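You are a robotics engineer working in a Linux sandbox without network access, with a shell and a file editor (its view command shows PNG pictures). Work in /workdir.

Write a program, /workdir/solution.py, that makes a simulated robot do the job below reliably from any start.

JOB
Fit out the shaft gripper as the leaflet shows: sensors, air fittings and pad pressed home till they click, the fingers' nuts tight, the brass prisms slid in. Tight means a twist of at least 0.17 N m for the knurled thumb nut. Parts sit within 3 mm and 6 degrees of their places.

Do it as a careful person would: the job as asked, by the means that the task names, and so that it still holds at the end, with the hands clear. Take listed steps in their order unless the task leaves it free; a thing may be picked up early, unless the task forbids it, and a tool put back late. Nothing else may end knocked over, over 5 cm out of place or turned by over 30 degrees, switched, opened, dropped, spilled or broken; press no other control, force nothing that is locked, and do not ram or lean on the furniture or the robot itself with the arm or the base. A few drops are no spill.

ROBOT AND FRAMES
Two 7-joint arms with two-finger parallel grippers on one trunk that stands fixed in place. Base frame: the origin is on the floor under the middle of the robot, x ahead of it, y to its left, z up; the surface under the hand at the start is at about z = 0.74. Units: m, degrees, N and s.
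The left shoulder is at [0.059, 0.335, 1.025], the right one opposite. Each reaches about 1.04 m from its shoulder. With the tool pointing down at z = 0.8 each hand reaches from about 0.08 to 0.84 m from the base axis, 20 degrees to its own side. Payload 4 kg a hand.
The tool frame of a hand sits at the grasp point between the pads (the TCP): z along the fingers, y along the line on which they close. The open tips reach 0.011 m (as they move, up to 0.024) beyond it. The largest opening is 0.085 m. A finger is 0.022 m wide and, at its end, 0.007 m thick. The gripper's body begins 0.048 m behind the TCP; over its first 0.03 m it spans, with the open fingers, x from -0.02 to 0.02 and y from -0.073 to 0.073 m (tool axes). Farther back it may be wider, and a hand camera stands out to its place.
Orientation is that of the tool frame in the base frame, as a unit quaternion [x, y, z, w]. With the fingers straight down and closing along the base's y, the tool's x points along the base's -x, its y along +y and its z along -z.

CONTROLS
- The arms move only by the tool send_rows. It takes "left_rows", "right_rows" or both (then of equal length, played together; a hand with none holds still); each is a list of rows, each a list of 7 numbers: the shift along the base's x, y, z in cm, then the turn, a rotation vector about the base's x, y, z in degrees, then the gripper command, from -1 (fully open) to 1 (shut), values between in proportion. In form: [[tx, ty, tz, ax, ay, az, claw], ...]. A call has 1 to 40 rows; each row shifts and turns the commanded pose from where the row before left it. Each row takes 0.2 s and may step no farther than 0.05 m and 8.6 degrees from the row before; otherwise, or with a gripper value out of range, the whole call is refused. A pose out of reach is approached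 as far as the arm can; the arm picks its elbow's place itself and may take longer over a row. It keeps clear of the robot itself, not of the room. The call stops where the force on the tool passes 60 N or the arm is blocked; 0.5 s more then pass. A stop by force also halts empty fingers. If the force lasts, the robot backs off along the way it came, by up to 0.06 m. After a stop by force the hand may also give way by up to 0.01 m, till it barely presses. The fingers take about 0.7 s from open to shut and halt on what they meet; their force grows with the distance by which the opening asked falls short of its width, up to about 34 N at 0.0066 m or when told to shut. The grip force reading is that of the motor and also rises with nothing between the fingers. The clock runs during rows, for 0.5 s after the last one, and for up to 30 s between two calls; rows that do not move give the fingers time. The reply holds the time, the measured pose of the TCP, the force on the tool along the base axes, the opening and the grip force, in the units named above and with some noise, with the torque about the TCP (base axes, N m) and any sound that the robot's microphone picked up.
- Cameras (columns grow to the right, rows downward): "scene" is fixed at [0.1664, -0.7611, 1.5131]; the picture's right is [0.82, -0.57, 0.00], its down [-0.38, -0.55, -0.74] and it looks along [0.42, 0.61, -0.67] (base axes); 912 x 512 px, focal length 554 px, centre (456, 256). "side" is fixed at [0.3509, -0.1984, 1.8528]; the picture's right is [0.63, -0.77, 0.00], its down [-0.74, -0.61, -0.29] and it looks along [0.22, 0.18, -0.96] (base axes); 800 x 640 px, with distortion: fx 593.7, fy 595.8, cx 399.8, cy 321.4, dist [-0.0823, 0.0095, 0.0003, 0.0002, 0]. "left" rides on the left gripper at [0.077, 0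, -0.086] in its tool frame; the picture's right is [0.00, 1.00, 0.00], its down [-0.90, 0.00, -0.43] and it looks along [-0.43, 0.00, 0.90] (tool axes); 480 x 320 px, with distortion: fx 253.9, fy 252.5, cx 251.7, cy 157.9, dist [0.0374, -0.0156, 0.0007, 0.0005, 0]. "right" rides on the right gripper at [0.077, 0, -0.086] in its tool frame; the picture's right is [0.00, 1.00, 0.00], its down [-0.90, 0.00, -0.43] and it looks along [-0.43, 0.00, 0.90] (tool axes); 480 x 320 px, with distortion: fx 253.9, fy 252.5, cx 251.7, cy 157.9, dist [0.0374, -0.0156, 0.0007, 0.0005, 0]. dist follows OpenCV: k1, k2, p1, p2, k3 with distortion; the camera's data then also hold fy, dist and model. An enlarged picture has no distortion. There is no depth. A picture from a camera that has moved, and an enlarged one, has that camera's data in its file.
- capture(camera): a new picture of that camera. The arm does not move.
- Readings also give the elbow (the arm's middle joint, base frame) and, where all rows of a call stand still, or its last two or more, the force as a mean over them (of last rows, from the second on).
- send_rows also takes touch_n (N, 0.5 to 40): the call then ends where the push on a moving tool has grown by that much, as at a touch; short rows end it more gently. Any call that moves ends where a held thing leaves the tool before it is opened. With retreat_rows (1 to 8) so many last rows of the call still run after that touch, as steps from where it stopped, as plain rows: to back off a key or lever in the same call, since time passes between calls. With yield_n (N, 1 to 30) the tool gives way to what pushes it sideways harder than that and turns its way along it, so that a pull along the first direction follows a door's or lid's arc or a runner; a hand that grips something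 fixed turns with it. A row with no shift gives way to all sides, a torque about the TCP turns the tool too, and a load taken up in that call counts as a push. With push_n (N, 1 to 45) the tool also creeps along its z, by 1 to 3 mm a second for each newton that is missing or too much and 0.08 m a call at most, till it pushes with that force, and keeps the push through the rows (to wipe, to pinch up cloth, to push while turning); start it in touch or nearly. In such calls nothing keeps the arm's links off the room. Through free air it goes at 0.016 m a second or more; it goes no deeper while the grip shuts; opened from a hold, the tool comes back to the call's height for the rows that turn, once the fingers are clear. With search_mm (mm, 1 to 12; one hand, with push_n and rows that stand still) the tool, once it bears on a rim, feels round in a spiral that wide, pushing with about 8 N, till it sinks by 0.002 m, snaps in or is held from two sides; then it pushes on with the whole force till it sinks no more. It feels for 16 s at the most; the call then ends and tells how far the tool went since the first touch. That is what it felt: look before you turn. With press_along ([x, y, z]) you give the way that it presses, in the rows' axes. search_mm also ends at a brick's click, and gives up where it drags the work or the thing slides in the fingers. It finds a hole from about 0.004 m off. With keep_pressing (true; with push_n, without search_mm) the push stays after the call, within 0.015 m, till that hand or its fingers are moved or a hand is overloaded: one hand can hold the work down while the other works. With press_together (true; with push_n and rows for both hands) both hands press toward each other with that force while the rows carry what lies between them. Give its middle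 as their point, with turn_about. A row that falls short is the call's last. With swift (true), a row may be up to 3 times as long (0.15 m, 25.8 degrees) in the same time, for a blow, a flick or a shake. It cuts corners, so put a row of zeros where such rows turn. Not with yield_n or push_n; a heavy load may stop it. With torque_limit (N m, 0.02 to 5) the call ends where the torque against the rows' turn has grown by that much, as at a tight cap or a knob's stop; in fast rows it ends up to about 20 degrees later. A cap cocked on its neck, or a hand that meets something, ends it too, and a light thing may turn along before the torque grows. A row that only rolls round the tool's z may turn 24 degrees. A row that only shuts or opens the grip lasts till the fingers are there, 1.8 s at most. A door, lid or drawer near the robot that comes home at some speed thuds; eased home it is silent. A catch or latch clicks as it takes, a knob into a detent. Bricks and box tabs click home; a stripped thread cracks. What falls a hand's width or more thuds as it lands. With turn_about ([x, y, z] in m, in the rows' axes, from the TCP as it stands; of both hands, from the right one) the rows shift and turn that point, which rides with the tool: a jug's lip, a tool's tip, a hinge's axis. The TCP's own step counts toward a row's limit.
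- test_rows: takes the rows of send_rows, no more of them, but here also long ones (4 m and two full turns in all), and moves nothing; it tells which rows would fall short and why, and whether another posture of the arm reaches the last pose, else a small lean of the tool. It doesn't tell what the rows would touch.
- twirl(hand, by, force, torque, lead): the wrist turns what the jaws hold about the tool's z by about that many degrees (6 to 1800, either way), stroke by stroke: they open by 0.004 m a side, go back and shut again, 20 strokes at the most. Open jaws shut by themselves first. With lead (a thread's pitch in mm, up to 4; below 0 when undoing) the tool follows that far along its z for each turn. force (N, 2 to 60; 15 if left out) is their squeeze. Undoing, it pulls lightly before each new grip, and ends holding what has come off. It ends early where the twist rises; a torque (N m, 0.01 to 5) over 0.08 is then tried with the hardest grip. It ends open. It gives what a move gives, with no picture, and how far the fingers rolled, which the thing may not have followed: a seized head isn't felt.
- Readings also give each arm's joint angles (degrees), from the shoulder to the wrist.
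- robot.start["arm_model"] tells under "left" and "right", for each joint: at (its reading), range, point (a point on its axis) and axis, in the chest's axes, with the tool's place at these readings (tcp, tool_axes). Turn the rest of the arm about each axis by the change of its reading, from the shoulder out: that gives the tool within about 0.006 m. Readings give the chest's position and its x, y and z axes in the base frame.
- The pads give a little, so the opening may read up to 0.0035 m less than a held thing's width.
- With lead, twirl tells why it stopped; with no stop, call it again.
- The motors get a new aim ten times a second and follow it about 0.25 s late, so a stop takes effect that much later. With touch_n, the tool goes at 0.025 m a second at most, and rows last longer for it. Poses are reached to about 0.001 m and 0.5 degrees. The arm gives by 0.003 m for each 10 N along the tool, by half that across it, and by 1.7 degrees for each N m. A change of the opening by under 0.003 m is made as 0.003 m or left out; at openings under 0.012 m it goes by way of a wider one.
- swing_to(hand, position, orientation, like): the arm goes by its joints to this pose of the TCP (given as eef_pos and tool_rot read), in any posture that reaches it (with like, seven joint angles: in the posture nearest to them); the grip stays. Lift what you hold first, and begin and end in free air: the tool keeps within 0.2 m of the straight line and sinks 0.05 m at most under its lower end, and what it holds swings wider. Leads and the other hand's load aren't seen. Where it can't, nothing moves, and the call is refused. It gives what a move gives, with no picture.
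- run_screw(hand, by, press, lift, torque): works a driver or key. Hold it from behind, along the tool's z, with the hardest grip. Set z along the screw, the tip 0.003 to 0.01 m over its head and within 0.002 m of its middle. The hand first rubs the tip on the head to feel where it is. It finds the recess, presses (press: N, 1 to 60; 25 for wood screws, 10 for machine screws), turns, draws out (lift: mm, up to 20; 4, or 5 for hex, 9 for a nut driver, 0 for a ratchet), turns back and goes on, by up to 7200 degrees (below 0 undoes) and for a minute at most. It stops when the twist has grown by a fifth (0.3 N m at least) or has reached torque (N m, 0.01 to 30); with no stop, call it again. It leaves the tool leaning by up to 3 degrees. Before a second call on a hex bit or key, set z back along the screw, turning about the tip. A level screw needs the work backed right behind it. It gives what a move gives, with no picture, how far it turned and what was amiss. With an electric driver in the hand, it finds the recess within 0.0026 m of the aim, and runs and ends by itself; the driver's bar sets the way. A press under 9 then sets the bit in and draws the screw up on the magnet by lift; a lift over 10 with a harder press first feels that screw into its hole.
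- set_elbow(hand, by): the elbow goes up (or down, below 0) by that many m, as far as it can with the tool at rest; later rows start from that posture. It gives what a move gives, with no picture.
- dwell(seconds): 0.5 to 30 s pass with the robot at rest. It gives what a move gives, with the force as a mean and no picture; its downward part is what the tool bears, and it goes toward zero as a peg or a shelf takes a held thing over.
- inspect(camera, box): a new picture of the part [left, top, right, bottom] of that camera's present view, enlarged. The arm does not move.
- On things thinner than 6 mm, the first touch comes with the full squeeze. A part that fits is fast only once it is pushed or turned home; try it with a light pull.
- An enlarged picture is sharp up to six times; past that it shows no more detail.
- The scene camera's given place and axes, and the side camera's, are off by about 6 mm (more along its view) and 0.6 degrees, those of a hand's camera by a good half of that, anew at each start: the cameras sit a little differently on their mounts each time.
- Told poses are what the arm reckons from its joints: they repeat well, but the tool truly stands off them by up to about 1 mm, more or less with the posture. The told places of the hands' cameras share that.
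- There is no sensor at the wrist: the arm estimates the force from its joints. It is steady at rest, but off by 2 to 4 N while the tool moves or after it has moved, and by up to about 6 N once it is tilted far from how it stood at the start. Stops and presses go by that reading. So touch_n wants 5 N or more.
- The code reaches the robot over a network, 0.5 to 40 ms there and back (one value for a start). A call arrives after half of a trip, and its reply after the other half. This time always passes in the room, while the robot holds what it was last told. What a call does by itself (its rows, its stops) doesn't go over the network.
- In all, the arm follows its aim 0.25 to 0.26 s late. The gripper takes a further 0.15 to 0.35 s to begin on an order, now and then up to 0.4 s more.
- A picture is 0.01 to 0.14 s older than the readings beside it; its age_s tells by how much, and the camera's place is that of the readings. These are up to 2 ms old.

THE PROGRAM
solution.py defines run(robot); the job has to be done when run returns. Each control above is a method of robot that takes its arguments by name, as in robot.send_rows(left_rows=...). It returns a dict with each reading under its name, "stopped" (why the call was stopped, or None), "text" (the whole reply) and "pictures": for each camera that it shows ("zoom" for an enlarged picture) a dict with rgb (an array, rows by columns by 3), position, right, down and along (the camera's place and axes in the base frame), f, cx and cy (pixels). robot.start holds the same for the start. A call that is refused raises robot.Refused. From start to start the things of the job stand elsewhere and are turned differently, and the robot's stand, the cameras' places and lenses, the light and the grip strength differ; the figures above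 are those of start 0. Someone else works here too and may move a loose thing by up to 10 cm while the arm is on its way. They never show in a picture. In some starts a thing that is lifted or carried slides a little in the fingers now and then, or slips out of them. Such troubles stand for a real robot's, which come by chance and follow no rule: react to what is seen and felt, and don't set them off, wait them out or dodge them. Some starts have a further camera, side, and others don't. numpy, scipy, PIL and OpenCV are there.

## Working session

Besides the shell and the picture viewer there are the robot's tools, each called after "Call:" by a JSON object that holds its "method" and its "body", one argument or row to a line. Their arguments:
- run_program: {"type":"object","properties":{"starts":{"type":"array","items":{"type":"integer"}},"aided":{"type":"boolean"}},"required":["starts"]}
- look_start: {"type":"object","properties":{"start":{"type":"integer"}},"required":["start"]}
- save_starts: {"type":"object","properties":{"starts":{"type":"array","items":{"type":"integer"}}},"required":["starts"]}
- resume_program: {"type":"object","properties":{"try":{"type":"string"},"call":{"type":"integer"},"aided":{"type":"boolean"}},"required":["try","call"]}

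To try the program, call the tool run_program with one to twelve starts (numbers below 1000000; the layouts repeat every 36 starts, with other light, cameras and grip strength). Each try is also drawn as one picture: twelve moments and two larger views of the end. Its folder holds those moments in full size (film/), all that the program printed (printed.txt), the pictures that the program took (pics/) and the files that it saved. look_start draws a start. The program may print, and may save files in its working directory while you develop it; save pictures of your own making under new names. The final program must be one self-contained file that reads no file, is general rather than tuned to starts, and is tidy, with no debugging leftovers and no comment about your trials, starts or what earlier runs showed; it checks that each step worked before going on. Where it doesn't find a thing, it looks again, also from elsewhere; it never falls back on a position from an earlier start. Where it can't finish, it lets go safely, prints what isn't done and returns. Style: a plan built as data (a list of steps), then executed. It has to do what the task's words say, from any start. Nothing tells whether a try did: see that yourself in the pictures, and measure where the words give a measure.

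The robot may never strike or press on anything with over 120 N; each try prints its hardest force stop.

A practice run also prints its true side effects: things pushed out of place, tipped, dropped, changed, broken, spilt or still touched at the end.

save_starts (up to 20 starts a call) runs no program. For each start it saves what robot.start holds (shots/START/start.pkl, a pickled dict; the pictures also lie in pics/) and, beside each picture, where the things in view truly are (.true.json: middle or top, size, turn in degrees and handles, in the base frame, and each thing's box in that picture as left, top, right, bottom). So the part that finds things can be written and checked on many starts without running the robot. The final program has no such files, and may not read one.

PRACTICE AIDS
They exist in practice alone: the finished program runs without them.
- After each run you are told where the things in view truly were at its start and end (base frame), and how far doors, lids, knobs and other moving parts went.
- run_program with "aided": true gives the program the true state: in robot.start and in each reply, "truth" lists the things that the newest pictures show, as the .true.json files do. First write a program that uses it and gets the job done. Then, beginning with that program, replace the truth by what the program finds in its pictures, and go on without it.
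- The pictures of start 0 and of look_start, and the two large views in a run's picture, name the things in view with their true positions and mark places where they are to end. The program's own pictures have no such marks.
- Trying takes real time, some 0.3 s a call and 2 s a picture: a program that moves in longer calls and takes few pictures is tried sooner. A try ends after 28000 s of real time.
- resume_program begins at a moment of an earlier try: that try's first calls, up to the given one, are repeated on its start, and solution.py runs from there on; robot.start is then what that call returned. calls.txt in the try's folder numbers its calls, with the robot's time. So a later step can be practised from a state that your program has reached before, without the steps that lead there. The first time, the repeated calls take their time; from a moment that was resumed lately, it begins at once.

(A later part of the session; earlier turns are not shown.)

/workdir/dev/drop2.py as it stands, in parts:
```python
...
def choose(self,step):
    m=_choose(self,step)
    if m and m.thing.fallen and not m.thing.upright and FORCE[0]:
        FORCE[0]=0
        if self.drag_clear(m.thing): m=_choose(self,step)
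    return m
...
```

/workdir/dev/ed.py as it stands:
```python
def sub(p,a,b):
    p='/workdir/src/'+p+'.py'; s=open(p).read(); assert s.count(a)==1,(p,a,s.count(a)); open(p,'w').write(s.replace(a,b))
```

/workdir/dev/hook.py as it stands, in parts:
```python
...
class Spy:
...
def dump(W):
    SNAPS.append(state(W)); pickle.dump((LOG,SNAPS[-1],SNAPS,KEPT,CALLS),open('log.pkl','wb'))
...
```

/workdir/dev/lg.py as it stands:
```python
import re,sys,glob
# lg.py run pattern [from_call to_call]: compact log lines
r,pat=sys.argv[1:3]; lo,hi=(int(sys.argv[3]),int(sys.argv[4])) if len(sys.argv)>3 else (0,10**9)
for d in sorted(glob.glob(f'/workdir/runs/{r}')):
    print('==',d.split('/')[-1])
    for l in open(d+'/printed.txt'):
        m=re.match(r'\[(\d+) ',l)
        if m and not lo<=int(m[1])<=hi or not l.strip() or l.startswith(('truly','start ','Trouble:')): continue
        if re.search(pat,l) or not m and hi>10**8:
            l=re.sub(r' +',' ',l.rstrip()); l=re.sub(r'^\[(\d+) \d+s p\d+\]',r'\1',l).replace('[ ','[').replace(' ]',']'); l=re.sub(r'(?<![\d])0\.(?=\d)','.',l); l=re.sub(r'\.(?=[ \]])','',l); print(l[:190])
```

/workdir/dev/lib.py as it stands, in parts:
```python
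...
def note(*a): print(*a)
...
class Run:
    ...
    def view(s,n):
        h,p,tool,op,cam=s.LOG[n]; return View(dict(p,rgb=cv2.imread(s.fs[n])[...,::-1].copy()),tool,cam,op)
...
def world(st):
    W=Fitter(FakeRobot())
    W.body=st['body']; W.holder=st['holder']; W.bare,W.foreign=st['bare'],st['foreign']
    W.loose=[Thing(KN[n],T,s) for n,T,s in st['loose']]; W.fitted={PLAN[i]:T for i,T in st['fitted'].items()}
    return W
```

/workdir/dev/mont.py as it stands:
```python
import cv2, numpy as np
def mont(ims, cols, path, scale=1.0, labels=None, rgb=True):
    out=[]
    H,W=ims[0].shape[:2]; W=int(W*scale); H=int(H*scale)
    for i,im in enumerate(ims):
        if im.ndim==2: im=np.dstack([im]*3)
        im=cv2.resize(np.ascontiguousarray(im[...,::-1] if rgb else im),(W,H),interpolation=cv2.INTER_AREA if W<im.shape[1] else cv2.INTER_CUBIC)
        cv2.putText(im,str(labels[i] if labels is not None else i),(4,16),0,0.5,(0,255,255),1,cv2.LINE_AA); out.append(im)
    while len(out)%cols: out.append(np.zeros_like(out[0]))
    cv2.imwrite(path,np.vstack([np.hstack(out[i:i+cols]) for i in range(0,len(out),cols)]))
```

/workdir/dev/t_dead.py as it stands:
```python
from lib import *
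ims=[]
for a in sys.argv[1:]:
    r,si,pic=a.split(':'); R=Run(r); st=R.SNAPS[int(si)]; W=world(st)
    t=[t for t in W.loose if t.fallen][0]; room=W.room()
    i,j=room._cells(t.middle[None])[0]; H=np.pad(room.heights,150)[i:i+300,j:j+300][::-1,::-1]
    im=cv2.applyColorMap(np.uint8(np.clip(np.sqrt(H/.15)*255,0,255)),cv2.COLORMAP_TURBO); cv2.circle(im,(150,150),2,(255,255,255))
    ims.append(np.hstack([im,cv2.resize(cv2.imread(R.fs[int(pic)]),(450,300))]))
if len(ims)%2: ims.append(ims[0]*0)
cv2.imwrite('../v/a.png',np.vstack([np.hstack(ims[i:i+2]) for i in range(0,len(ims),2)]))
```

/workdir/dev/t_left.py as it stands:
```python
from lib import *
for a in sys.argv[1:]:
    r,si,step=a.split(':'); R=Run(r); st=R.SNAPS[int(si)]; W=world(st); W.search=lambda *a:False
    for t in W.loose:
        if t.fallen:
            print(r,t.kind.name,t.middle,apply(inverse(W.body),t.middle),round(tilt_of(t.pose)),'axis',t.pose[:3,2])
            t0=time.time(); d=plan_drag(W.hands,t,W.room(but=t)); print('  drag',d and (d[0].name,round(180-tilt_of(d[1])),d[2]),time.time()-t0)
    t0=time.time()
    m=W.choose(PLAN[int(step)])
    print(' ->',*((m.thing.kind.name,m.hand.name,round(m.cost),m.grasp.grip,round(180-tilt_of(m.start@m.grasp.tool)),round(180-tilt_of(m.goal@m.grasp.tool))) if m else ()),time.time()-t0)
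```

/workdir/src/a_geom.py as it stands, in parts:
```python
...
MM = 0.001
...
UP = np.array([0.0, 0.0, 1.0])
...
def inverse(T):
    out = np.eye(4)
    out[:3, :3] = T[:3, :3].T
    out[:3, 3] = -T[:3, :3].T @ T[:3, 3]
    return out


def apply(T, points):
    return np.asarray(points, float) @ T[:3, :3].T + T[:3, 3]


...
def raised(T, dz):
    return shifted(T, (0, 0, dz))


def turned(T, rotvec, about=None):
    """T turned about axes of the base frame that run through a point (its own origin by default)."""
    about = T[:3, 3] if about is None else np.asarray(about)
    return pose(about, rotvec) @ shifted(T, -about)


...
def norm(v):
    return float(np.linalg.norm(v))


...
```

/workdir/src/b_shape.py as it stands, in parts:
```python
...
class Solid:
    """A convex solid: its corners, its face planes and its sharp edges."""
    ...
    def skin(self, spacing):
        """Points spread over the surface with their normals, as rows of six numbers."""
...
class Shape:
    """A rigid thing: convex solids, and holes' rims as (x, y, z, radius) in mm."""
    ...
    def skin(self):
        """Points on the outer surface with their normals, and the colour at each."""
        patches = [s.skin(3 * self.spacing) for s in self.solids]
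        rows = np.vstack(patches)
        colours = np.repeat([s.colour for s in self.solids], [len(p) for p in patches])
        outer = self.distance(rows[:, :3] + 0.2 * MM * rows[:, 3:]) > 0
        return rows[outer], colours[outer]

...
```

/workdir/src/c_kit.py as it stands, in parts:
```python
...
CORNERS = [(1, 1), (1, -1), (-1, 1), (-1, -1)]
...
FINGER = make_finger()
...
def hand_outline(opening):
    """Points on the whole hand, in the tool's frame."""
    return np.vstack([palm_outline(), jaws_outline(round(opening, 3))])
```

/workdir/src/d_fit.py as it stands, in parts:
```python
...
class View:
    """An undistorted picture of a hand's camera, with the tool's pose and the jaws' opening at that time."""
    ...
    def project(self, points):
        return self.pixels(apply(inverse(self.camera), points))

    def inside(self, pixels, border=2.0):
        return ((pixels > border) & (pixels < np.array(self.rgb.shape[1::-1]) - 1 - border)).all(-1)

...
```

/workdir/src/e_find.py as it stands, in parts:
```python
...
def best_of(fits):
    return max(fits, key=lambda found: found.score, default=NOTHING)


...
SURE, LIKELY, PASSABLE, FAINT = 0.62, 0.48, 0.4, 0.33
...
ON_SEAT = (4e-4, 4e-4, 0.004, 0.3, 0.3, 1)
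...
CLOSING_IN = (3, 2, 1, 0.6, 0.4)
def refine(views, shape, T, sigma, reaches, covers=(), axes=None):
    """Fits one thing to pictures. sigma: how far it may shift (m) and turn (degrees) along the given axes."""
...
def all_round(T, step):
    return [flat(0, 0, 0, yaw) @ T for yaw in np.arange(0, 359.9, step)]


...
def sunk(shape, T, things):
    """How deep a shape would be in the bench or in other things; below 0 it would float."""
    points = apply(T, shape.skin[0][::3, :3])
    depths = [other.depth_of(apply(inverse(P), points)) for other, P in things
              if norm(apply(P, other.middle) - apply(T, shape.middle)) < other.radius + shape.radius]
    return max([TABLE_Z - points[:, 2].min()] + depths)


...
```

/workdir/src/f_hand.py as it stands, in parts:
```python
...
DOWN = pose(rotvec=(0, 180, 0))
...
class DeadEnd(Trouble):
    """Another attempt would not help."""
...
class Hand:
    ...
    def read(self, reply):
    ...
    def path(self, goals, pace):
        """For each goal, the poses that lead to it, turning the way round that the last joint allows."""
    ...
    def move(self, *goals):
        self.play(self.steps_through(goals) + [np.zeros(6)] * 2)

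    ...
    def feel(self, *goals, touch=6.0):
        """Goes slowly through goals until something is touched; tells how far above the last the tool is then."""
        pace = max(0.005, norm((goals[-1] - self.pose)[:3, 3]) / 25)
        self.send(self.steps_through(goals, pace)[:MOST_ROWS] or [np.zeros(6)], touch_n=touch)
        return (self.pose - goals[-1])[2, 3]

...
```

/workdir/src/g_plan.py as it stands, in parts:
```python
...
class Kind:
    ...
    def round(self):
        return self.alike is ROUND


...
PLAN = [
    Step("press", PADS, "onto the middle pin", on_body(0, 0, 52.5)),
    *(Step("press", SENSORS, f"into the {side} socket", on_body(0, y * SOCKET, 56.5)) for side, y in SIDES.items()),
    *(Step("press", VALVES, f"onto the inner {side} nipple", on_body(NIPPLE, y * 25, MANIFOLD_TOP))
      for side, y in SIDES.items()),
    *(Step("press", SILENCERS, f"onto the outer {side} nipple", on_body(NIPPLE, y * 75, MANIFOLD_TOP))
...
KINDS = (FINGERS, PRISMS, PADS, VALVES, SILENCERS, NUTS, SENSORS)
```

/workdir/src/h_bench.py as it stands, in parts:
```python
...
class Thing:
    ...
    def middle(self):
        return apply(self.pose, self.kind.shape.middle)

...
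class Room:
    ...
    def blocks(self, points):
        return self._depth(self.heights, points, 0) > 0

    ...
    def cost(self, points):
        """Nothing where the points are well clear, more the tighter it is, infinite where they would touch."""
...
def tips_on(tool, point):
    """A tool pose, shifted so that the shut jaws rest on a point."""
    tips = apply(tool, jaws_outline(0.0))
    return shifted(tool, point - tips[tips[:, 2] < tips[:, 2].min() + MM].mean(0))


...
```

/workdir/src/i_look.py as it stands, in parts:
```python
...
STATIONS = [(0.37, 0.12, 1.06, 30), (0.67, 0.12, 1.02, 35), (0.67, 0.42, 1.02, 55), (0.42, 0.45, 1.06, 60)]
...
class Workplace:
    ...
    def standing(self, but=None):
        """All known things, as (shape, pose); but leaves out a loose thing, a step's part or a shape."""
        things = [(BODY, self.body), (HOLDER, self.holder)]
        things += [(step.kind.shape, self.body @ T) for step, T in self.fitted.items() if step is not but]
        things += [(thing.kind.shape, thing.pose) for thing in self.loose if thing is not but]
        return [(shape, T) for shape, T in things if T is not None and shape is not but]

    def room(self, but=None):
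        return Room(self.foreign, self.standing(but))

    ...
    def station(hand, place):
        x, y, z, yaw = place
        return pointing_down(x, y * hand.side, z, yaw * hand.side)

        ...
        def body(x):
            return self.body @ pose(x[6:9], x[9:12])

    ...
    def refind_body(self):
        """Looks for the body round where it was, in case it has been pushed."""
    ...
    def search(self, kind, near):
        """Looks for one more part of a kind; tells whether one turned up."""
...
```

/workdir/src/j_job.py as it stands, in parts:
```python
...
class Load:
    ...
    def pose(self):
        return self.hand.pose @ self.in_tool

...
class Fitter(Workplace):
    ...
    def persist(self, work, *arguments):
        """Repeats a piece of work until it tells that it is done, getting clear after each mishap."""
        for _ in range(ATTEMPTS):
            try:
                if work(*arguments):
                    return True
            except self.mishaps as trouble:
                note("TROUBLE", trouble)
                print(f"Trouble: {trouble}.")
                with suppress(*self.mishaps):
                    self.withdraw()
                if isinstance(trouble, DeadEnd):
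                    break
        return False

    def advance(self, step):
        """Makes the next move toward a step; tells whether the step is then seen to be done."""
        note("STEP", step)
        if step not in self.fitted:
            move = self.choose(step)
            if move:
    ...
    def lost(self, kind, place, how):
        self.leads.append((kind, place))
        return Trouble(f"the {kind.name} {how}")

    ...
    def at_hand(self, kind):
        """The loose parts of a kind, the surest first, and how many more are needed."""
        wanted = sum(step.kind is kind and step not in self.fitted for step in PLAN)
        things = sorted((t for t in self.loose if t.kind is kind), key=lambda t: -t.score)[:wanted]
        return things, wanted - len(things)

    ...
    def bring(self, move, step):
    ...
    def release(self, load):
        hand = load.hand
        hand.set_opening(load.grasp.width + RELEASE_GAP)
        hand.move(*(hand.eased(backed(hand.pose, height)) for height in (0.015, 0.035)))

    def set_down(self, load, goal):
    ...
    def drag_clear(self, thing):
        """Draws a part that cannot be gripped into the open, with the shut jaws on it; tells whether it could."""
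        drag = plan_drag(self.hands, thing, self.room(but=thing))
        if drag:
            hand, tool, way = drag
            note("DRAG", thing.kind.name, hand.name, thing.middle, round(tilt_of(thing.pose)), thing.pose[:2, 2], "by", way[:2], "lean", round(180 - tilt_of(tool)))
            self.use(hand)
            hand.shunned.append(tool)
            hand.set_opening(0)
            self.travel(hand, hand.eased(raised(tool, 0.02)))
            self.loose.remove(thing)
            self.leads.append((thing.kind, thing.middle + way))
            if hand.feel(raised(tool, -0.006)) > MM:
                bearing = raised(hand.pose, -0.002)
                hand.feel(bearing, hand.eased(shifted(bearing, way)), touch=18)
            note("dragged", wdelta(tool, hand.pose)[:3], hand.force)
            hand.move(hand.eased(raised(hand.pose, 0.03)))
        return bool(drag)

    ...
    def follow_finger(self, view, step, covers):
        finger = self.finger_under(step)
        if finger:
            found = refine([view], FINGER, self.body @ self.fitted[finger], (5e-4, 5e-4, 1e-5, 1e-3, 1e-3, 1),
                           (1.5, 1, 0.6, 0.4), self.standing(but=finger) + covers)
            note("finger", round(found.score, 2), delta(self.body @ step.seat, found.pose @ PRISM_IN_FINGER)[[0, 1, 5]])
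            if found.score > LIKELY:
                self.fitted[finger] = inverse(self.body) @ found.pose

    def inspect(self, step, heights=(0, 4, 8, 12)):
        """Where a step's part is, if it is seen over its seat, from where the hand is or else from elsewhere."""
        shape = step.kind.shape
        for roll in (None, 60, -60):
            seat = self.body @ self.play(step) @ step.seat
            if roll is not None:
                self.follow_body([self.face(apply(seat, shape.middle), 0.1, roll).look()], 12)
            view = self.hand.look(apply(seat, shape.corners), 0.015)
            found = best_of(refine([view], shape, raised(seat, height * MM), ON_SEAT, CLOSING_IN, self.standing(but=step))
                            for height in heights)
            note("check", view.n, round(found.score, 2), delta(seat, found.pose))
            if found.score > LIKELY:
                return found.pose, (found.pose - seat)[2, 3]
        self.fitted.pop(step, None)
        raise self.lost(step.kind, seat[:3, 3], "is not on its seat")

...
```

```bash
cd /workdir/dev; ls -t | head -40 | tr '\n' ' '; echo; grep -l "plan_transfer\|choose" *.py; cat t_plan*.py | head -60
```

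```text
drop2.py t_left.py full.py t_x.py t_dead.py t_n2.py t_sc.py t10.py t_z.py t_give.py t9.py t_tw.py L ed.py drop.py t_noplan.py t_loc.py t_sens.py t_chg.py t_bv.py lib.py lg.py t8.py t_grip.py t_tq.py t_cal.py t7.py t_nut.py t6.py t_plan.py hook.py o1.txt o2.txt t_false.py t_post.py t_keys.py t_held.py t_elb.py calls.py sh.py 
drop2.py
t3.py
t_left.py
t_plan.py
from lib import *
Bs=pickle.load(open('bodies.pkl','rb'))
class R:
    start=pickle.load(open('../shots/0/start.pkl','rb'))
    capture=lambda camera:R.start
H=[Hand(R,n) for n in('left','right')]
KN={'finger':FINGERS,'nut':NUTS,'insert':PRISMS,'sensor':SENSORS,'valve':VALVES,'silencer':SILENCERS}
t0=time.time(); print(len(hand_outline(.03)),[(len(grasps_of(k,True)),len(grasps_of(k,False))) for k in KN.values()],round(time.time()-t0,1))
for s in map(int,sys.argv[1:]):
    t0=time.time()
    B=flat(*Bs[s][:2,3],.74); loose=[Thing(KN[t['name'].split()[-1]],flat(*t['centre'][:2],.748 if 'sensor' in t['name'] else .74,t['yaw'])) for t in truth(s)]
    g=coarse_grid()-B[:3,3]; f=np.uint8(((g[...,0]>.17)&(abs(g[...,1]+.04)<.21))|(g[...,0]>.39)|((g[...,1]<-.51)&(abs(g[...,0])<.1)))
    foreign=np.minimum(.033+1.8*cv2.distanceTransform(f,cv2.DIST_L2,5)*.004,.28)*f
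    fixed=[(BODY,B)]; out=[]
    for st in PLAN:
        best=Transfer(np.inf); goals=[B@st.seat@a for a in st.kind.alike]
        c=[t for t in loose if t.kind is st.kind]
        for th in c:
            best=plan_transfer(H,th,goals,Room(foreign,fixed+[(t.kind.shape,t.pose) for t in loose if t is not th]),None,best)
        room=Room(foreign,fixed); easy=Transfer(np.inf)
        for y in(0,90,180,270): easy=plan_transfer(H,Thing(st.kind,flat(.42,0,.74,y)),goals,room,None,easy)
        d=lambda p:f'{p.hand.name[0]}{p.cost:.0f}/{180-tilt_of(p.grasp.tool):.0f}'+'*'*int(p.grasp.let_go>0) if p.hand else '--'
        o=(d(best) if c else '')+(f'[{d(easy)}]' if best.cost>easy.cost+12 or not easy.hand else '')
        if st.kind is NUTS:
            h,arc=plan_stroke(H,B@st.seat,room); o+=f'~{h.name[0]}{15*(len(arc)-1)}/{180-tilt_of(arc[0]):.0f}' if h else '~NONE'
        if (best.cost if c else easy.cost)>15 or st.kind is NUTS: out.append(st.kind.name.split()[-1][:3]+':'+o)
        if c: loose.remove(best.thing or c[0])
        fixed.append((st.kind.shape,B@st.seat))
    print(s,round(time.time()-t0),' '.join(out))
```

```bash
cd /workdir/dev; (timeout 280 python t_plan.py 0 1 3 5 7 13 > o1.txt 2>&1 & timeout 280 python t_plan.py 14 20 25 31 34 > o2.txt 2>&1; wait); cat o1.txt o2.txt
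python - <<'E'
from ed import sub
sub('c_kit','''PALM = Shape([Solid([(a * x, b * y, z) for a, b in CORNERS for x, y, z in ((20, 22, -48), (30, 43, -80), (38, 43, -100))],
                    "black"),
''','''PALM = Shape([*(Solid([(a * x, b * y, z) for a, b in CORNERS for x, y, z in quarter], "black")
                for quarter in (((20, 22, -48), (30, 43, -80), (38, 43, -100)),
                                ((13.5, 52, -49), (13.5, 63, -60), (13.5, 67, -75), (13.5, 60, -85)))),
''')
E
(timeout 280 python t_plan.py 0 1 3 5 7 13 > o1.txt 2>&1 & timeout 280 python t_plan.py 14 20 25 31 34 > o2.txt 2>&1; wait); cat o1.txt o2.txt
```

```text
2534 [(213, 3758), (288, 782), (288, 2016), (288, 1152), (288, 1214), (288, 1152)] 8.5
0 6 sil:r27/15[r1/0] nut:r4/0~r90/0 nut:r12/15~r90/0 nut:l1/0~l90/0 nut:l13/15~r90/0
1 6 nut:l2/0~l90/0 nut:l2/0~l90/0 nut:l2/0~l90/0 nut:l2/0~r90/0 pri:r18/10
3 6 fin:--[l1/0] nut:l6/5~l60/10 nut:l20/20~r60/25 nut:l3/0~l90/0 nut:l24/30[l6/0]~l90/0 pri:l35/10* pri:l40/15* pri:r46/25*[l11/0] pri:l26/15[l10/0]
5 5 nut:l2/0~l90/0 nut:r2/0~r90/0 nut:l2/0~l90/0 nut:l2/0~l90/0 pri:l19/10
7 6 fin:--[r1/0] nut:l2/0~l90/0 nut:r11/15~r90/0 nut:l2/0~l90/0 nut:l7/5~r90/0 pri:r44/25 pri:l28/20 pri:r36/10*[r10/0]
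13 5 nut:l2/0~l90/0 nut:l15/15~r90/0 nut:l8/10~l90/0 nut:l27/35[r2/0]~r90/0 pri:l32/5* pri:r36/10*[l24/20]
2534 [(213, 3758), (288, 782), (288, 2016), (288, 1152), (288, 1214), (288, 1152)] 8.2
14 5 fin:--[r1/0] nut:l5/5~l75/10 nut:r2/0~r90/0 nut:l2/0~l90/0 nut:l13/15~r90/0 pri:r24/20 pri:r22/10
20 6 nut:l2/0~l90/0 nut:l2/0~r90/0 nut:l2/0~l90/0 nut:l2/0~l90/0 pri:r40/15*[l10/0] pri:r35/10[l10/0]
25 7 fin:l17/5[l1/0] nut:l2/0~l90/0 nut:r5/5~r60/5 nut:l2/0~l90/0 nut:--[r2/0]~r90/0 pri:l36/10* pri:r37/10*
31 7 val:--[l2/0] nut:l2/0~l90/0 nut:r18/10[r5/5]~r75/10 nut:l2/0~l90/0 nut:l6/5~r90/0 pri:l35/5* pri:r36/10*
34 6 sen:r15/20[l1/0] nut:l7/5~l60/20 nut:r12/15~r60/20 nut:l2/0~l90/0 nut:l8/10~r75/5 pri:l39/15* pri:l40/15* pri:r27/25[l10/0] pri:r37/10*[l14/5]
2668 [(213, 3758), (288, 782), (288, 2016), (288, 1152), (288, 1214), (288, 1152)] 10.5
0 9 sil:r27/15[r1/0] nut:r4/0~r90/0 nut:r12/15~r90/0 nut:l1/0~l90/0 nut:l13/15~r90/0
1 8 nut:l2/0~l90/0 nut:l2/0~l90/0 nut:l2/0~l90/0 nut:l2/0~r90/0 pri:r18/10
3 8 fin:--[l1/0] nut:l6/5~l60/10 nut:l20/20~r60/25 nut:l3/0~l90/0 nut:l24/30[l6/0]~l90/0 pri:l35/10* pri:l40/15* pri:r46/25*[l11/0] pri:l26/15[l10/0]
5 7 nut:l2/0~l90/0 nut:r2/0~r90/0 nut:l2/0~l90/0 nut:l2/0~l90/0 pri:l19/10
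7 7 fin:--[r1/0] nut:l2/0~l90/0 nut:r11/15~r90/0 nut:l2/0~l90/0 nut:l7/5~r90/0 pri:r44/25 pri:l28/20 pri:r36/10*[r10/0]
13 6 nut:l2/0~l90/0 nut:l15/15~r90/0 nut:l8/10~l90/0 nut:l27/35[r2/0]~r90/0 pri:l32/5* pri:r36/10*[l24/20]
2668 [(213, 3758), (288, 782), (288, 2016), (288, 1152), (288, 1214), (288, 1152)] 11.0
14 10 fin:--[r1/0] nut:l5/5~l75/10 nut:r2/0~r90/0 nut:l2/0~l90/0 nut:l13/15~r90/0 pri:r24/20 pri:r22/10
20 10 nut:l2/0~l90/0 nut:l2/0~r90/0 nut:l2/0~l90/0 nut:l2/0~l90/0 pri:r40/15*[l10/0] pri:r35/10[l10/0]
25 9 fin:l17/5[l1/0] nut:l2/0~l90/0 nut:r5/5~r60/5 nut:l2/0~l90/0 nut:--[r2/0]~r90/0 pri:l36/10* pri:r37/10*
31 6 val:--[l2/0] nut:l2/0~l90/0 nut:r18/10[r5/5]~r75/10 nut:l2/0~l90/0 nut:l6/5~r90/0 pri:l35/5* pri:r36/10*
34 5 sen:r15/20[l1/0] nut:l7/5~l60/20 nut:r12/15~r60/20 nut:l2/0~l90/0 nut:l8/10~r75/5 pri:l39/15* pri:l40/15* pri:r27/25[l10/0] pri:r37/10*[l14/5]
```

```bash
cd /workdir/dev; cat > t_empty.py <<'E'
from lib import *
for r in sys.argv[1:]:
    R=Run(r); out={}
    for k in R.KEPT:
        if k[0]!='study': continue
        _,n,kn,places,st=k; W=world(st)
        for m in (n,n+1,n+2):
            v=R.view(m)
            for i,s in enumerate(PLAN):
                if s in W.fitted or (i>10 and PLAN[7+(i-7)%4] not in W.fitted): continue
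                seat=W.body@s.seat
                if not v.inside(v.project(apply(seat,s.kind.shape.corners))).mean()>.9: continue
                f=best_of(refine([v],s.kind.shape,raised(seat,h*MM),ON_SEAT,CLOSING_IN,W.standing()) for h in (0,4,8,12))
                out.setdefault(s.kind.name,[]).append((round(f.score,2),m,i,round((f.pose-seat)[2,3]*1000),round(f.in_sight,2)))
    print(r)
    for k,l in out.items(): print(' ',k,len(l),[tuple(map(float,x)) for x in sorted(l)[::-1][:7] if x[0]>.3])
E
(timeout 550 python t_empty.py 027_start72 027_start74 > o1.txt 2>&1 & timeout 550 python t_empty.py 027_start73 027_start75 > o2.txt 2>&1; wait); cat o1.txt o2.txt | sed 's/\.0,/,/g; s/0\././g'
```

```text
027_start72
  pad 3 [(.89, 72, 0, 2, 1.0), (.89, 71, 0, 2, 1.0), (.88, 70, 0, 2, 1.0)]
  sensor 6 [(.76, 120, 2, 3, .8), (.73, 121, 2, 2, .79), (.71, 122, 2, 2, .79)]
  throttle valve 45 []
  silencer 4 []
  finger 5 [(.36, 288, 10, 1, .98), (.34, 228, 10, 0, .84), (.33, 122, 8, 1, .99)]
  thumb nut 5 [(.75, 468, 13, 5, .91)]
  prism 24 []
027_start74
  pad 3 [(.91, 70, 0, 1, 1.0), (.9, 69, 0, 1, 1.0), (.89, 71, 0, 1, 1.0)]
  sensor 3 []
  throttle valve 3 []
  silencer 4 []
  finger 4 [(.39, 228, 7, -1, .84), (.35, 227, 9, -1, .95)]
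  prism 1 []
027_start73
  sensor 5 []
  silencer 4 []
  throttle valve 3 []
  finger 6 [(.36, 246, 8, -3, .83), (.34, 237, 8, -5, .83), (.32, 237, 7, -4, .9)]
  prism 7 []
027_start75
  sensor 9 []
  finger 23 [(.55, 151, 10, 2, .98), (.49, 119, 8, 5, .98), (.47, 132, 8, 4, .98), (.43, 289, 9, 3, .99), (.38, 290, 9, 2, .99), (.33, 256, 7, 1, .99), (.32, 151, 8, 1, .98)]
  silencer 3 []
  throttle valve 5 [(.9, 175, 3, 1, 1.0), (.9, 174, 3, 1, 1.0), (.86, 173, 3, 1, 1.0)]
  prism 11 [(.34, 480, 17, -6, .28)]
  thumb nut 2 []
```

```bash
cd /workdir; python - <<'E'
import glob,re,collections,numpy as np
S=collections.defaultdict(list)
for f in glob.glob('runs/02[2-7]*/printed.txt'):
    k=None
    for l in open(f):
        m=re.search(r'\] STEP \w+ a (\w+)',l)
        if m: k=m[1]
        m=re.search(r'\] check \d+ ([\d.]+)',l)
        if m: S[k].append(float(m[1]))
for k,v in S.items(): print(k,len(v),sorted(v)[:8],np.median(v))
E
grep -n "depth_of" -A6 src/b_shape.py
```

```text
pad 24 [0.77, 0.79, 0.79, 0.8, 0.83, 0.83, 0.83, 0.84] 0.86
sensor 48 [0.73, 0.76, 0.78, 0.78, 0.78, 0.79, 0.79, 0.79] 0.82
throttle 47 [0.5, 0.54, 0.54, 0.57, 0.59, 0.6, 0.6, 0.61] 0.72
silencer 48 [0.71, 0.73, 0.73, 0.74, 0.74, 0.74, 0.74, 0.75] 0.79
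finger 103 [0.69, 0.7, 0.7, 0.72, 0.72, 0.72, 0.72, 0.72] 0.78
thumb 199 [0.29, 0.31, 0.37, 0.41, 0.43, 0.46, 0.46, 0.52] 0.73
prism 93 [0.58, 0.68, 0.7, 0.7, 0.7, 0.71, 0.71, 0.71] 0.87
138:    def depth_of(self, points):
139-        """How deep the deepest of some points is inside, leaving out those in a hole."""
140-        for x, y, _, radius in self.rims:
141-            points = points[(np.hypot(points[:, 0] - x, points[:, 1] - y) > radius + MM) | (self.distance(points) > 0)]
142-        return -self.distance(points).min(initial=1.0)
143-
144-    def hides(self, eye, points, grow):
```

```bash
cd /workdir/dev; python - <<'E'
from ed import sub
sub('j_job','''        except self.mishaps as trouble:
            if not load.hand.holds:
                raise self.lost(load.kind, load.pose[:3, 3], "slipped out of the jaws") from trouble
            note("GIVE UP", trouble)
            move.hand.shunned.append(move.goal @ move.grasp.tool)
            self.set_down(load, move.start)
            self.refind_body()
            raise
        self.release(load)
''','''        except self.mishaps as trouble:
            if load.hand.holds:
                note("GIVE UP", trouble)
                move.hand.shunned.append(move.goal @ move.grasp.tool)
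                self.set_down(load, move.start)
                self.refind_body()
                raise
            if not move.to_seat or norm((load.pose - move.goal)[:2, 3]) > 0.02:
                raise self.lost(load.kind, load.pose[:3, 3], "slipped out of the jaws") from trouble
            note("TROUBLE slipped over the seat")
            print(f"Trouble: the {load.kind.name} slipped out of the jaws, perhaps onto its seat.")
            clicked = False
        self.release(load)
''')
sub('j_job','''        shape = step.kind.shape
        for roll in (None, 60, -60):''','''        shape = step.kind.shape
        enough = SURE if shape is FINGER else LIKELY    # a bare slide looks much like a finger's foot
        for roll in (None, 60, -60):''')
sub('j_job','''            if found.score > LIKELY:
                return found.pose, (found.pose - seat)[2, 3]''','''            if found.score > enough:
                return found.pose, (found.pose - seat)[2, 3]''')
sub('j_job','''if hand.feel(raised(tool, -0.006)) > MM:''','''if MM < hand.feel(raised(tool, -0.006)) < 0.012:''')
sub('e_find','''    points = apply(T, shape.skin[0][::3, :3])
''','''    points = apply(T, np.vstack([shape.skin[0][::3, :3], *(solid.corners.mean(0) for solid in shape.solids)]))
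''')
E
python t_left.py 027_start74:18:18 027_start73:18:18 027_start75:18:18; rm -f ../v/a.png; python t_dead.py 027_start73:18:427 027_start75:18:478 027_start74:14:312
```

```text
027_start74 thumb nut [0.629 0.045 0.802] [-0.003 -0.026  0.062] 64 axis [-0.829  0.354  0.433]
  drag None 0.054221391677856445
027_start74 prism [0.735 0.044 0.752] [ 0.103 -0.027  0.013] 90 axis [ 0.458 -0.889 -0.   ]
  drag ('right', 30, array([-0.  , -0.03,  0.  ])) 0.10450363159179688
 -> 1.7994074821472168
027_start73 prism [0.657 0.111 0.806] [ 0.027 -0.008  0.066] 90 axis [-0.048 -0.999 -0.   ]
  drag None 0.05242204666137695
 -> 0.8232874870300293
027_start75 prism [0.696 0.123 0.807] [-0.037  0.002  0.067] 90 axis [-0.648 -0.761 -0.   ]
  drag None 0.06721043586730957
 -> 0.6057896614074707
```

View /workdir/v/a.png

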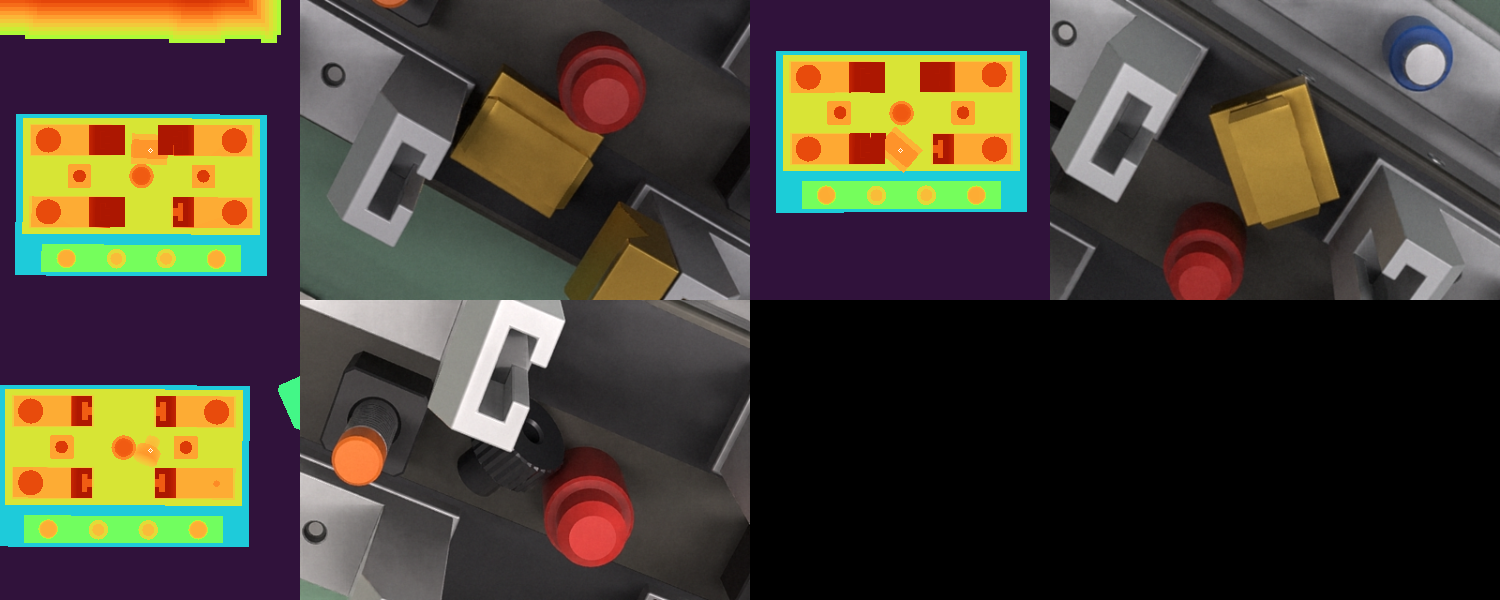

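```bash
cd /workdir/dev; grep -l "restore(" *.py; grep -h "restore(" t*.py | head -3; python - <<'E'
from ed import sub
sub('h_bench','''    upper, from_middle = skin[skin[:, 2] > thing.middle[2]], np.linalg.norm((skin - thing.middle)[:, :2], axis=1)
    top = skin[np.argmax(skin[:, 2] - 0.5 * from_middle)]
''','''    top = skin[np.argmax(skin[:, 2] - 0.5 * np.linalg.norm((skin - thing.middle)[:, :2], axis=1))]
    core = thing.middle + 0.7 * (skin - thing.middle)
''')
sub('h_bench','room.blocks(upper + share * way)','room.blocks(core + share * way)')
E
python t_left.py 027_start74:18:18 027_start73:18:18 027_start75:18:18; python - <<'E'
from lib import *
for r in ('027_start73','027_start74','027_start75','027_start72'):
    R=Run(r); print(r,[(i,s['call'],sorted(s['fitted'])[-1:]) for i,s in enumerate(R.SNAPS)][-8:])
E
```

```text
hook.py
t4.py
    W=Workplace(robot); restore(W,'/workdir/runs/010_start1/log.pkl'); W.fitted=[]; W.loose=[]
027_start74 thumb nut [0.629 0.045 0.802] [-0.003 -0.026  0.062] 64 axis [-0.829  0.354  0.433]
  drag None 0.6977193355560303
027_start74 prism [0.735 0.044 0.752] [ 0.103 -0.027  0.013] 90 axis [ 0.458 -0.889 -0.   ]
  drag ('right', 30, array([-0.  , -0.03,  0.  ])) 0.18416857719421387
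 -> 2.616220235824585
027_start73 prism [0.657 0.111 0.806] [ 0.027 -0.008  0.066] 90 axis [-0.048 -0.999 -0.   ]
  drag None 0.08318877220153809
 -> 1.2931077480316162
027_start75 prism [0.696 0.123 0.807] [-0.037  0.002  0.067] 90 axis [-0.648 -0.761 -0.   ]
  drag None 0.7062904834747314
 -> 0.9420680999755859
027_start73 [(13, 969, [12]), (14, 1026, [13]), (15, 1136, [14]), (16, 1212, [15]), (17, 1255, [16]), (18, 1301, [17]), (19, 1302, [17]), (20, 1308, [17])]
027_start74 [(13, 893, [12]), (14, 940, [13]), (15, 941, [13]), (16, 1009, [15]), (17, 1061, [16]), (18, 1109, [17]), (19, 1232, [17]), (20, 1238, [17])]
027_start75 [(13, 1089, [12]), (14, 1157, [13]), (15, 1201, [14]), (16, 1275, [15]), (17, 1322, [16]), (18, 1482, [17]), (19, 1483, [17]), (20, 1489, [17])]
027_start72 [(13, 856, [12]), (14, 1265, [13]), (15, 1374, [13]), (16, 1421, [15]), (17, 1515, [16]), (18, 1550, [17]), (19, 1583, [18]), (20, 1589, [18])]
```

```bash
cd /workdir/dev; python - <<'E'
from lib import *
for r,si in (('027_start73',17),('027_start73',18),('027_start75',17),('027_start75',18)):
    R=Run(r); W=world(R.SNAPS[si]); t=[t for t in W.loose if t.fallen][0]; room=W.room(but=t)
    skin=apply(t.pose,t.kind.shape.skin[0][:,:3]); top=skin[np.argmax(skin[:,2]-.5*np.linalg.norm((skin-t.middle)[:,:2],axis=1))]
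    core=t.middle+.7*(skin-t.middle)
    ways=[a for a in range(0,360,15) if not any(room.blocks(core+s*.03*np.array([np.cos(np.radians(a)),np.sin(np.radians(a)),0])) for s in(.3,.5,.7,1))]
    tools=np.array([tips_on(T,top) for lean in (0,15,30,45) for spin in all_round(DOWN,45) for T in all_round(turned(spin,(0,lean,0)),30)])
    c=np.array([room.cost(apply(T,hand_outline(0.))) for T in tools])
    print(r,si,sorted(R.SNAPS[si]['fitted'])[-3:],apply(inverse(W.body),top),ways,np.isfinite(c).sum(),c.min())
E
```

```text
027_start73 17 [14, 15, 16] [ 0.028 -0.008  0.078] [] 0 inf
027_start73 18 [15, 16, 17] [ 0.027 -0.008  0.078] [] 0 inf
027_start75 17 [14, 15, 16] [-0.036  0.     0.079] [45, 150, 165, 180, 195, 210] 86 0.0
027_start75 18 [15, 16, 17] [-0.036  0.002  0.079] [195, 210, 225] 0 inf
```

```bash
cd /workdir/dev; python - <<'E'
from ed import sub
sub('j_job','''            move = self.choose(step)
            if move:
                self.bring(move, step)
            elif not any(self.drag_clear(thing) for thing in self.at_hand(step.kind)[0]):
                raise DeadEnd(f"no {step.kind.name} is to be had")
''','''            move = self.choose(step)
            stuck = [t for t in self.at_hand(step.kind)[0]
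                     if not move or (t.fallen and move.to_seat and not move.thing.fallen)]
            if any(self.drag_clear(thing) for thing in stuck):
                return False
            if not move:
                raise DeadEnd(f"no {step.kind.name} is to be had")
            self.bring(move, step)
''')
E
cat > res.py <<'E'
import glob,os
def revive(W,run,st):
    d=f'/workdir/runs/{run}'; L=pickle.load(open(d+'/log.pkl','rb'))[0]
    K={k.name:k for k in KINDS}
    W.body=st['body']; W.holder=st['holder']; W.bare,W.foreign=st['bare'],st['foreign']
    W.loose=[Thing(K[n],T,s) for n,T,s in st['loose']]; W.fitted={PLAN[i]:T for i,T in st['fitted'].items()}; W.hand=next(h for h in W.hands if h.name==st['hand'])
    W.map_bench=lambda:None
    fs=sorted(glob.glob(d+'/pics/*_zoom.png'),key=lambda f:int(os.path.basename(f).split('_')[0]))
    for h in W.hands:
        h.claw=st['claw'][h.name]; h.mount_error=st['mount'][h.name]; W.body_for[h]=st['body_for'][h.name]
        for pl in STATIONS:
            n=next(i for i,e in enumerate(L) if e[0]==h.name and norm((e[2]-W.station(h,pl))[:3,3])<.03 and e[1]['f']<300)
            _,p,tool,op,cam=L[n]; W.first_looks[h,pl]=View(dict(p,rgb=cv2.imread(fs[n])[...,::-1].copy()),tool,cam,op)
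def run(robot):
    W=Fitter(Spy(robot))
    try:
        for r,pic,step in CASES:
            D=pickle.load(open(f'/workdir/runs/{r}/log.pkl','rb'))
            st=next(k[4] for k in D[3] if k[0]=='study' and k[1]==pic) if pic>30 else D[2][pic]
            if abs(D[4][st['call']-1][2]['time_s']-robot.start['time_s'])<40: break
        note('CASE',r,st['call']); revive(W,r,st); del D
        if pic>30: W.leads.append((PLAN[step].kind,(W.body@PLAN[step].seat)[:3,3]))
        ok=W.persist(W.advance,PLAN[step]); note('STEPDONE' if ok else 'FAILED',step,'fallen left',[t.kind.name for t in W.loose if t.fallen])
    except Exception: traceback.print_exc(file=sys.stdout)
    dump(W); print(' '*3000)
CASES=[('027_start73',427,16),('027_start75',478,16),('027_start74',18,18)]
E
python - <<'E'
from lib import *
for r,pic in [('027_start73',427),('027_start75',478),('027_start74',18)]:
    R=Run(r); st=next(k[4] for k in R.KEPT if k[0]=='study' and k[1]==pic) if pic>30 else R.SNAPS[pic]
    print(r,st['call'],R.CALLS[st['call']-1][0],R.CALLS[st['call']-1][2].get('time_s'),open(R.d+'/calls.txt').read().splitlines()[st['call']-1:st['call']+1])
E
cd ..; python build.py res
```

```text
027_start73 1236 inspect None ['1236 2251.6 s inspect', '1237 2289.9 s send_rows']
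027_start75 1302 inspect None ['1302 2370.6 s inspect', '1303 2409.1 s send_rows']
027_start74 1109 inspect None ['1109 1877.3 s inspect', '1110 1880.1 s send_rows']
2190 lines
```

```bash
cd /workdir; sed -i "s/D\[4\]\[st\['call'\]-1\]\[2\]\['time_s'\]/D[4][st['call']-2][2]['time_s']/" dev/res.py; python build.py res; sed -n '1235p' runs/027_start73/calls.txt; sed -n '1301p' runs/027_start75/calls.txt; sed -n '1108p' runs/027_start74/calls.txt
```

```text
2190 lines
1235 2251.6 s send_rows
1301 2370.6 s send_rows
1108 1877.3 s send_rows
```

Call:
{"method": "resume_program", "body": {
  "try": "027_start75",
  "call": 1301
}}

```text
start 75: the program ran to its end; ended at 2545 s after 90 calls; force stops 0; side effects: none; picture: runs/028_start75/film.png
truly, at the start (base frame, m): gripper finger middle [0.478, 0.214, 0.776], turned 135.0 degrees; prism insert middle [0.517, -0.057, 0.758], turned -152.0 degrees; gripper finger middle [0.855, 0.352, 0.776], turned -74.0 degrees; prism insert middle [0.535, -0.308, 0.758], turned 158.0 degrees; gripper finger middle [0.658, 0.326, 0.776], turned -95.0 degrees; prism insert middle [0.521, 0.019, 0.758], turned 144.0 degrees; gripper finger middle [0.764, 0.604, 0.776], turned -14.0 degrees; prism insert middle [0.83, -0.304, 0.758], turned -38.0 degrees; knurled thumb nut middle [0.704, 0.433, 0.752], turned 83.0 degrees; knurled thumb nut middle [0.67, 0.532, 0.752], turned -12.0 degrees; knurled thumb nut middle [0.938, 0.403, 0.752], turned 174.0 degrees; knurled thumb nut middle [0.779, 0.305, 0.752], turned -176.0 degrees; proximity sensor middle [0.733, -0.111, 0.775], turned -112.0 degrees; throttle valve middle [0.57, 0.257, 0.758], turned -21.0 degrees; air silencer middle [0.718, -0.041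, 0.76], turned -65.0 degrees; proximity sensor middle [0.713, -0.163, 0.775], turned -112.0 degrees
truly, at the end (base frame, m): gripper finger middle [0.767, 0.049, 0.836], turned 91.0 degrees; prism insert middle [0.767, 0.15, 0.854], turned -90.0 degrees; gripper finger middle [0.695, 0.191, 0.836], turned -90.0 degrees; prism insert middle [0.535, -0.308, 0.758], turned 158.0 degrees; gripper finger middle [0.767, 0.191, 0.836], turned -90.0 degrees; prism insert middle [0.766, 0.091, 0.854], turned 91.0 degrees; gripper finger middle [0.695, 0.049, 0.836], turned 90.0 degrees; prism insert middle [0.83, -0.304, 0.758], turned -38.0 degrees; knurled thumb nut middle [0.695, 0.213, 0.83], turned -33.0 degrees; knurled thumb nut middle [0.767, 0.213, 0.83], turned -72.0 degrees; knurled thumb nut middle [0.695, 0.027, 0.83], turned -160.0 degrees; knurled thumb nut middle [0.767, 0.027, 0.83], turned 11.0 degrees; proximity sensor middle [0.731, 0.058, 0.823], turned 87.0 degrees; throttle valve middle [0.649, 0.145, 0.788], turned -36.0 degrees; air silencer middle [0.649, 0.195, 0.791], turned -101.0 degrees; proximity sensor middle [0.731, 0.182, 0.823], turned -89.0 degrees
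```

```bash
cd /workdir; python dev/lg.py '028*' '.' | grep -v "better\|HOLE\|watch\|body" | cut -c1-150
```

```text
== 028_start75
2 CASE 027_start75 1302
2 STEP slide a prism into the back right finger
8 2 [.725 -.136 .752] 0 .86
11 5 [.701 .095 .758] 0 .0
20 STUDY 6 2 [.696 .123 .805] 90 .6 .95
20 DRAG prism left [.696 .123 .805] 90 [.647 .762] by [-.03 0] lean 0
24 dragged [-29.3 .5 -.3] [.4 1.2 6.4]
25 STEP slide a prism into the back right finger
31 11 [.726 -.135 .752] 0 .87
34 14 [.677 .126 .752] 90 .54
43 STUDY 15 3 [.659 .117 .79] 0 .58 .87
43 take left cost 76 lean 0 0 x (0, 0, 32) -7 [.659 .117 .79] [.55 .042 .74]
45 pre 18 .85 [-.2 -.4 -1.1 0 0 -.2]
53 down [-.7 .2 .6 0 -.1 .1]
55 STEP slide a prism into the back right finger
55 take left cost 39 lean 15 15 x (0, 0, 31.5) .0 [.55 .042 .758] seat
57 pre 21 .85 [-1 .1 .5 0 0 .2]
64 finger .86 [-.6 .2 .3]
67 finger .86 [-.4 .5 .3]
70 miss [-.9 -.4 38.2 -.1 .3 -.5] [.4 -.1 .1]
86 press [-1 .9 -24.7] [.8 -.1 12.8]
87 at [-1.6 .3 11.9 -.2 .2 0] [1.5 -1.6 1.6]
90 check 27 .83 [.3 .2 .7 -.5 1 .2]
90 STEPDONE 16 fallen left []
```

Call:
{"method": "resume_program", "body": {
  "try": "027_start73",
  "call": 1235
}}

```text
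start 73: the program ran to its end; ended at 2531 s after 158 calls; force stops 0; side effects: none; picture: runs/029_start73/film.png
truly, at the start (base frame, m): gripper finger middle [0.493, 0.36, 0.776], turned -77.0 degrees; prism insert middle [0.437, -0.278, 0.758], turned 20.0 degrees; gripper finger middle [0.606, 0.349, 0.776], turned -155.0 degrees; prism insert middle [0.532, -0.3, 0.758], turned -18.0 degrees; gripper finger middle [0.469, 0.181, 0.776], turned -116.0 degrees; prism insert middle [0.541, -0.064, 0.758], turned 53.0 degrees; gripper finger middle [0.701, 0.525, 0.776], turned 102.0 degrees; prism insert middle [0.615, -0.034, 0.758], turned 90.0 degrees; knurled thumb nut middle [0.742, 0.453, 0.752], turned 162.0 degrees; knurled thumb nut middle [0.557, 0.472, 0.752], turned 29.0 degrees; knurled thumb nut middle [0.678, 0.426, 0.752], turned 40.0 degrees; knurled thumb nut middle [0.576, 0.413, 0.752], turned 125.0 degrees; proximity sensor middle [0.685, -0.091, 0.775], turned -81.0 degrees; throttle valve middle [0.537, -0.151, 0.758], turned -35.0 degrees; air silencer middle [0.35, -0.001, 0.76], turned 53.0 degrees; proximity sensor middle [0.693, -0.147, 0.775], turned -81.0 degrees
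truly, at the end (base frame, m): gripper finger middle [0.667, 0.191, 0.836], turned -90.0 degrees; prism insert middle [0.437, -0.278, 0.758], turned 20.0 degrees; gripper finger middle [0.667, 0.049, 0.836], turned 91.0 degrees; prism insert middle [0.532, -0.3, 0.758], turned -18.0 degrees; gripper finger middle [0.595, 0.049, 0.836], turned 90.0 degrees; prism insert middle [0.667, 0.149, 0.854], turned -90.0 degrees; gripper finger middle [0.595, 0.191, 0.836], turned -90.0 degrees; prism insert middle [0.666, 0.091, 0.854], turned 90.0 degrees; knurled thumb nut middle [0.667, 0.027, 0.83], turned -175.0 degrees; knurled thumb nut middle [0.595, 0.027, 0.83], turned 35.0 degrees; knurled thumb nut middle [0.667, 0.213, 0.83], turned -22.0 degrees; knurled thumb nut middle [0.595, 0.213, 0.83], turned -33.0 degrees; proximity sensor middle [0.631, 0.182, 0.823], turned 61.0 degrees; throttle valve middle [0.549, 0.145, 0.788], turned -36.0 degrees; air silencer middle [0.549, 0.195, 0.791], turned 104.0 degrees; proximity sensor middle [0.631, 0.058, 0.823], turned -62.0 degrees
```

Call:
{"method": "resume_program", "body": {
  "try": "027_start74",
  "call": 1108
}}

```text
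start 74: the program ran to its end; ended at 2676 s after 560 calls; force stops 1, the hardest at 60 N; side effects: none; picture: runs/030_start74/film.png
truly, at the start (base frame, m): gripper finger middle [0.526, 0.267, 0.776], turned 91.0 degrees; prism insert middle [0.745, -0.015, 0.758], turned 64.0 degrees; gripper finger middle [0.537, 0.404, 0.776], turned -54.0 degrees; prism insert middle [0.597, -0.144, 0.758], turned -83.0 degrees; gripper finger middle [0.756, 0.445, 0.776], turned 170.0 degrees; prism insert middle [0.415, -0.177, 0.758], turned 47.0 degrees; gripper finger middle [0.674, 0.355, 0.776], turned 43.0 degrees; prism insert middle [0.606, -0.387, 0.758], turned 37.0 degrees; knurled thumb nut middle [0.59, 0.233, 0.752], turned -59.0 degrees; knurled thumb nut middle [0.631, 0.545, 0.752], turned -32.0 degrees; knurled thumb nut middle [0.482, 0.19, 0.752], turned 6.0 degrees; knurled thumb nut middle [0.819, 0.5, 0.752], turned 86.0 degrees; proximity sensor middle [0.681, -0.117, 0.775], turned -66.0 degrees; throttle valve middle [0.738, 0.141, 0.758], turned -127.0 degrees; air silencer middle [0.614, -0.304, 0.76], turned -21.0 degrees; proximity sensor middle [0.704, -0.168, 0.775], turned -66.0 degrees
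truly, at the end (base frame, m): gripper finger middle [0.517, 0.254, 0.776], turned 85.0 degrees; prism insert middle [0.447, -0.014, 0.758], turned -30.0 degrees; gripper finger middle [0.589, 0.232, 0.749], turned -155.0 degrees; prism insert middle [0.594, 0.071, 0.804], turned -94.0 degrees; gripper finger middle [0.537, 0.102, 0.785], turned -90.0 degrees; prism insert middle [0.415, -0.177, 0.758], turned 47.0 degrees; gripper finger middle [0.619, 0.262, 0.755], turned 117.0 degrees; prism insert middle [0.462, -0.135, 0.758], turned 120.0 degrees; knurled thumb nut middle [0.595, 0.234, 0.752], turned -60.0 degrees; knurled thumb nut middle [0.628, 0.557, 0.753], turned 1.0 degrees; knurled thumb nut middle [0.482, 0.19, 0.752], turned 6.0 degrees; knurled thumb nut middle [0.819, 0.5, 0.752], turned 86.0 degrees; proximity sensor middle [0.631, 0.132, 0.823], turned 104.0 degrees; throttle valve middle [0.549, 0.045, 0.788], turned -56.0 degrees; air silencer middle [0.549, 0.145, 0.792], turned 172.0 degrees; proximity sensor middle [0.631, 0.008, 0.823], turned -178.0 degrees
```

```bash
cd /workdir; python dev/lg.py '029*' 'STUDY|DRAG|dragged|take|TROUBLE|DONE|FAILED|STOPPED' | cut -c1-150; python dev/lg.py '030*' 'TROUBLE|DONE|FAILED|STOPPED' | cut -c1-120
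```

```text
== 029_start73
17 STUDY 3 3 [.657 .111 .804] 90 .69 .75
17 DRAG prism right [.657 .111 .804] 90 [.049 .999] by [.03 0] lean 15
22 dragged [30.1 -.4 -1.3] [-1.4 -.1 4.6]
39 STUDY 9 3 [.679 .111 .805] 90 .72 .92
39 take left cost 130 lean 0 0 y (1, 0, 18) 0 [.679 .111 .805] [.468 .11 .752]
51 take right cost 54 lean 40 50 y (1, 0, 18) 0 [.45 .11 .752] [.45 .11 .74]
64 take left cost 11 lean 0 0 y (10.5, 0, 28) .0 [.45 .11 .758] seat
158 STEPDONE 16 fallen left []
== 030_start74
149 TROUBLE the prism does not go in
240 TROUBLE the prism does not go in
335 TROUBLE the prism does not go in
388 TROUBLE the prism is not on its seat
415 TROUBLE the gripper's body is no longer to be seen
442 TROUBLE the gripper's body is no longer to be seen
481 TROUBLE the gripper's body is no longer to be seen
508 TROUBLE the gripper's body is no longer to be seen
535 TROUBLE the gripper's body is no longer to be seen
560 TROUBLE the gripper's body is no longer to be seen
560 FAILED 18 fallen left ['thumb nut']
```

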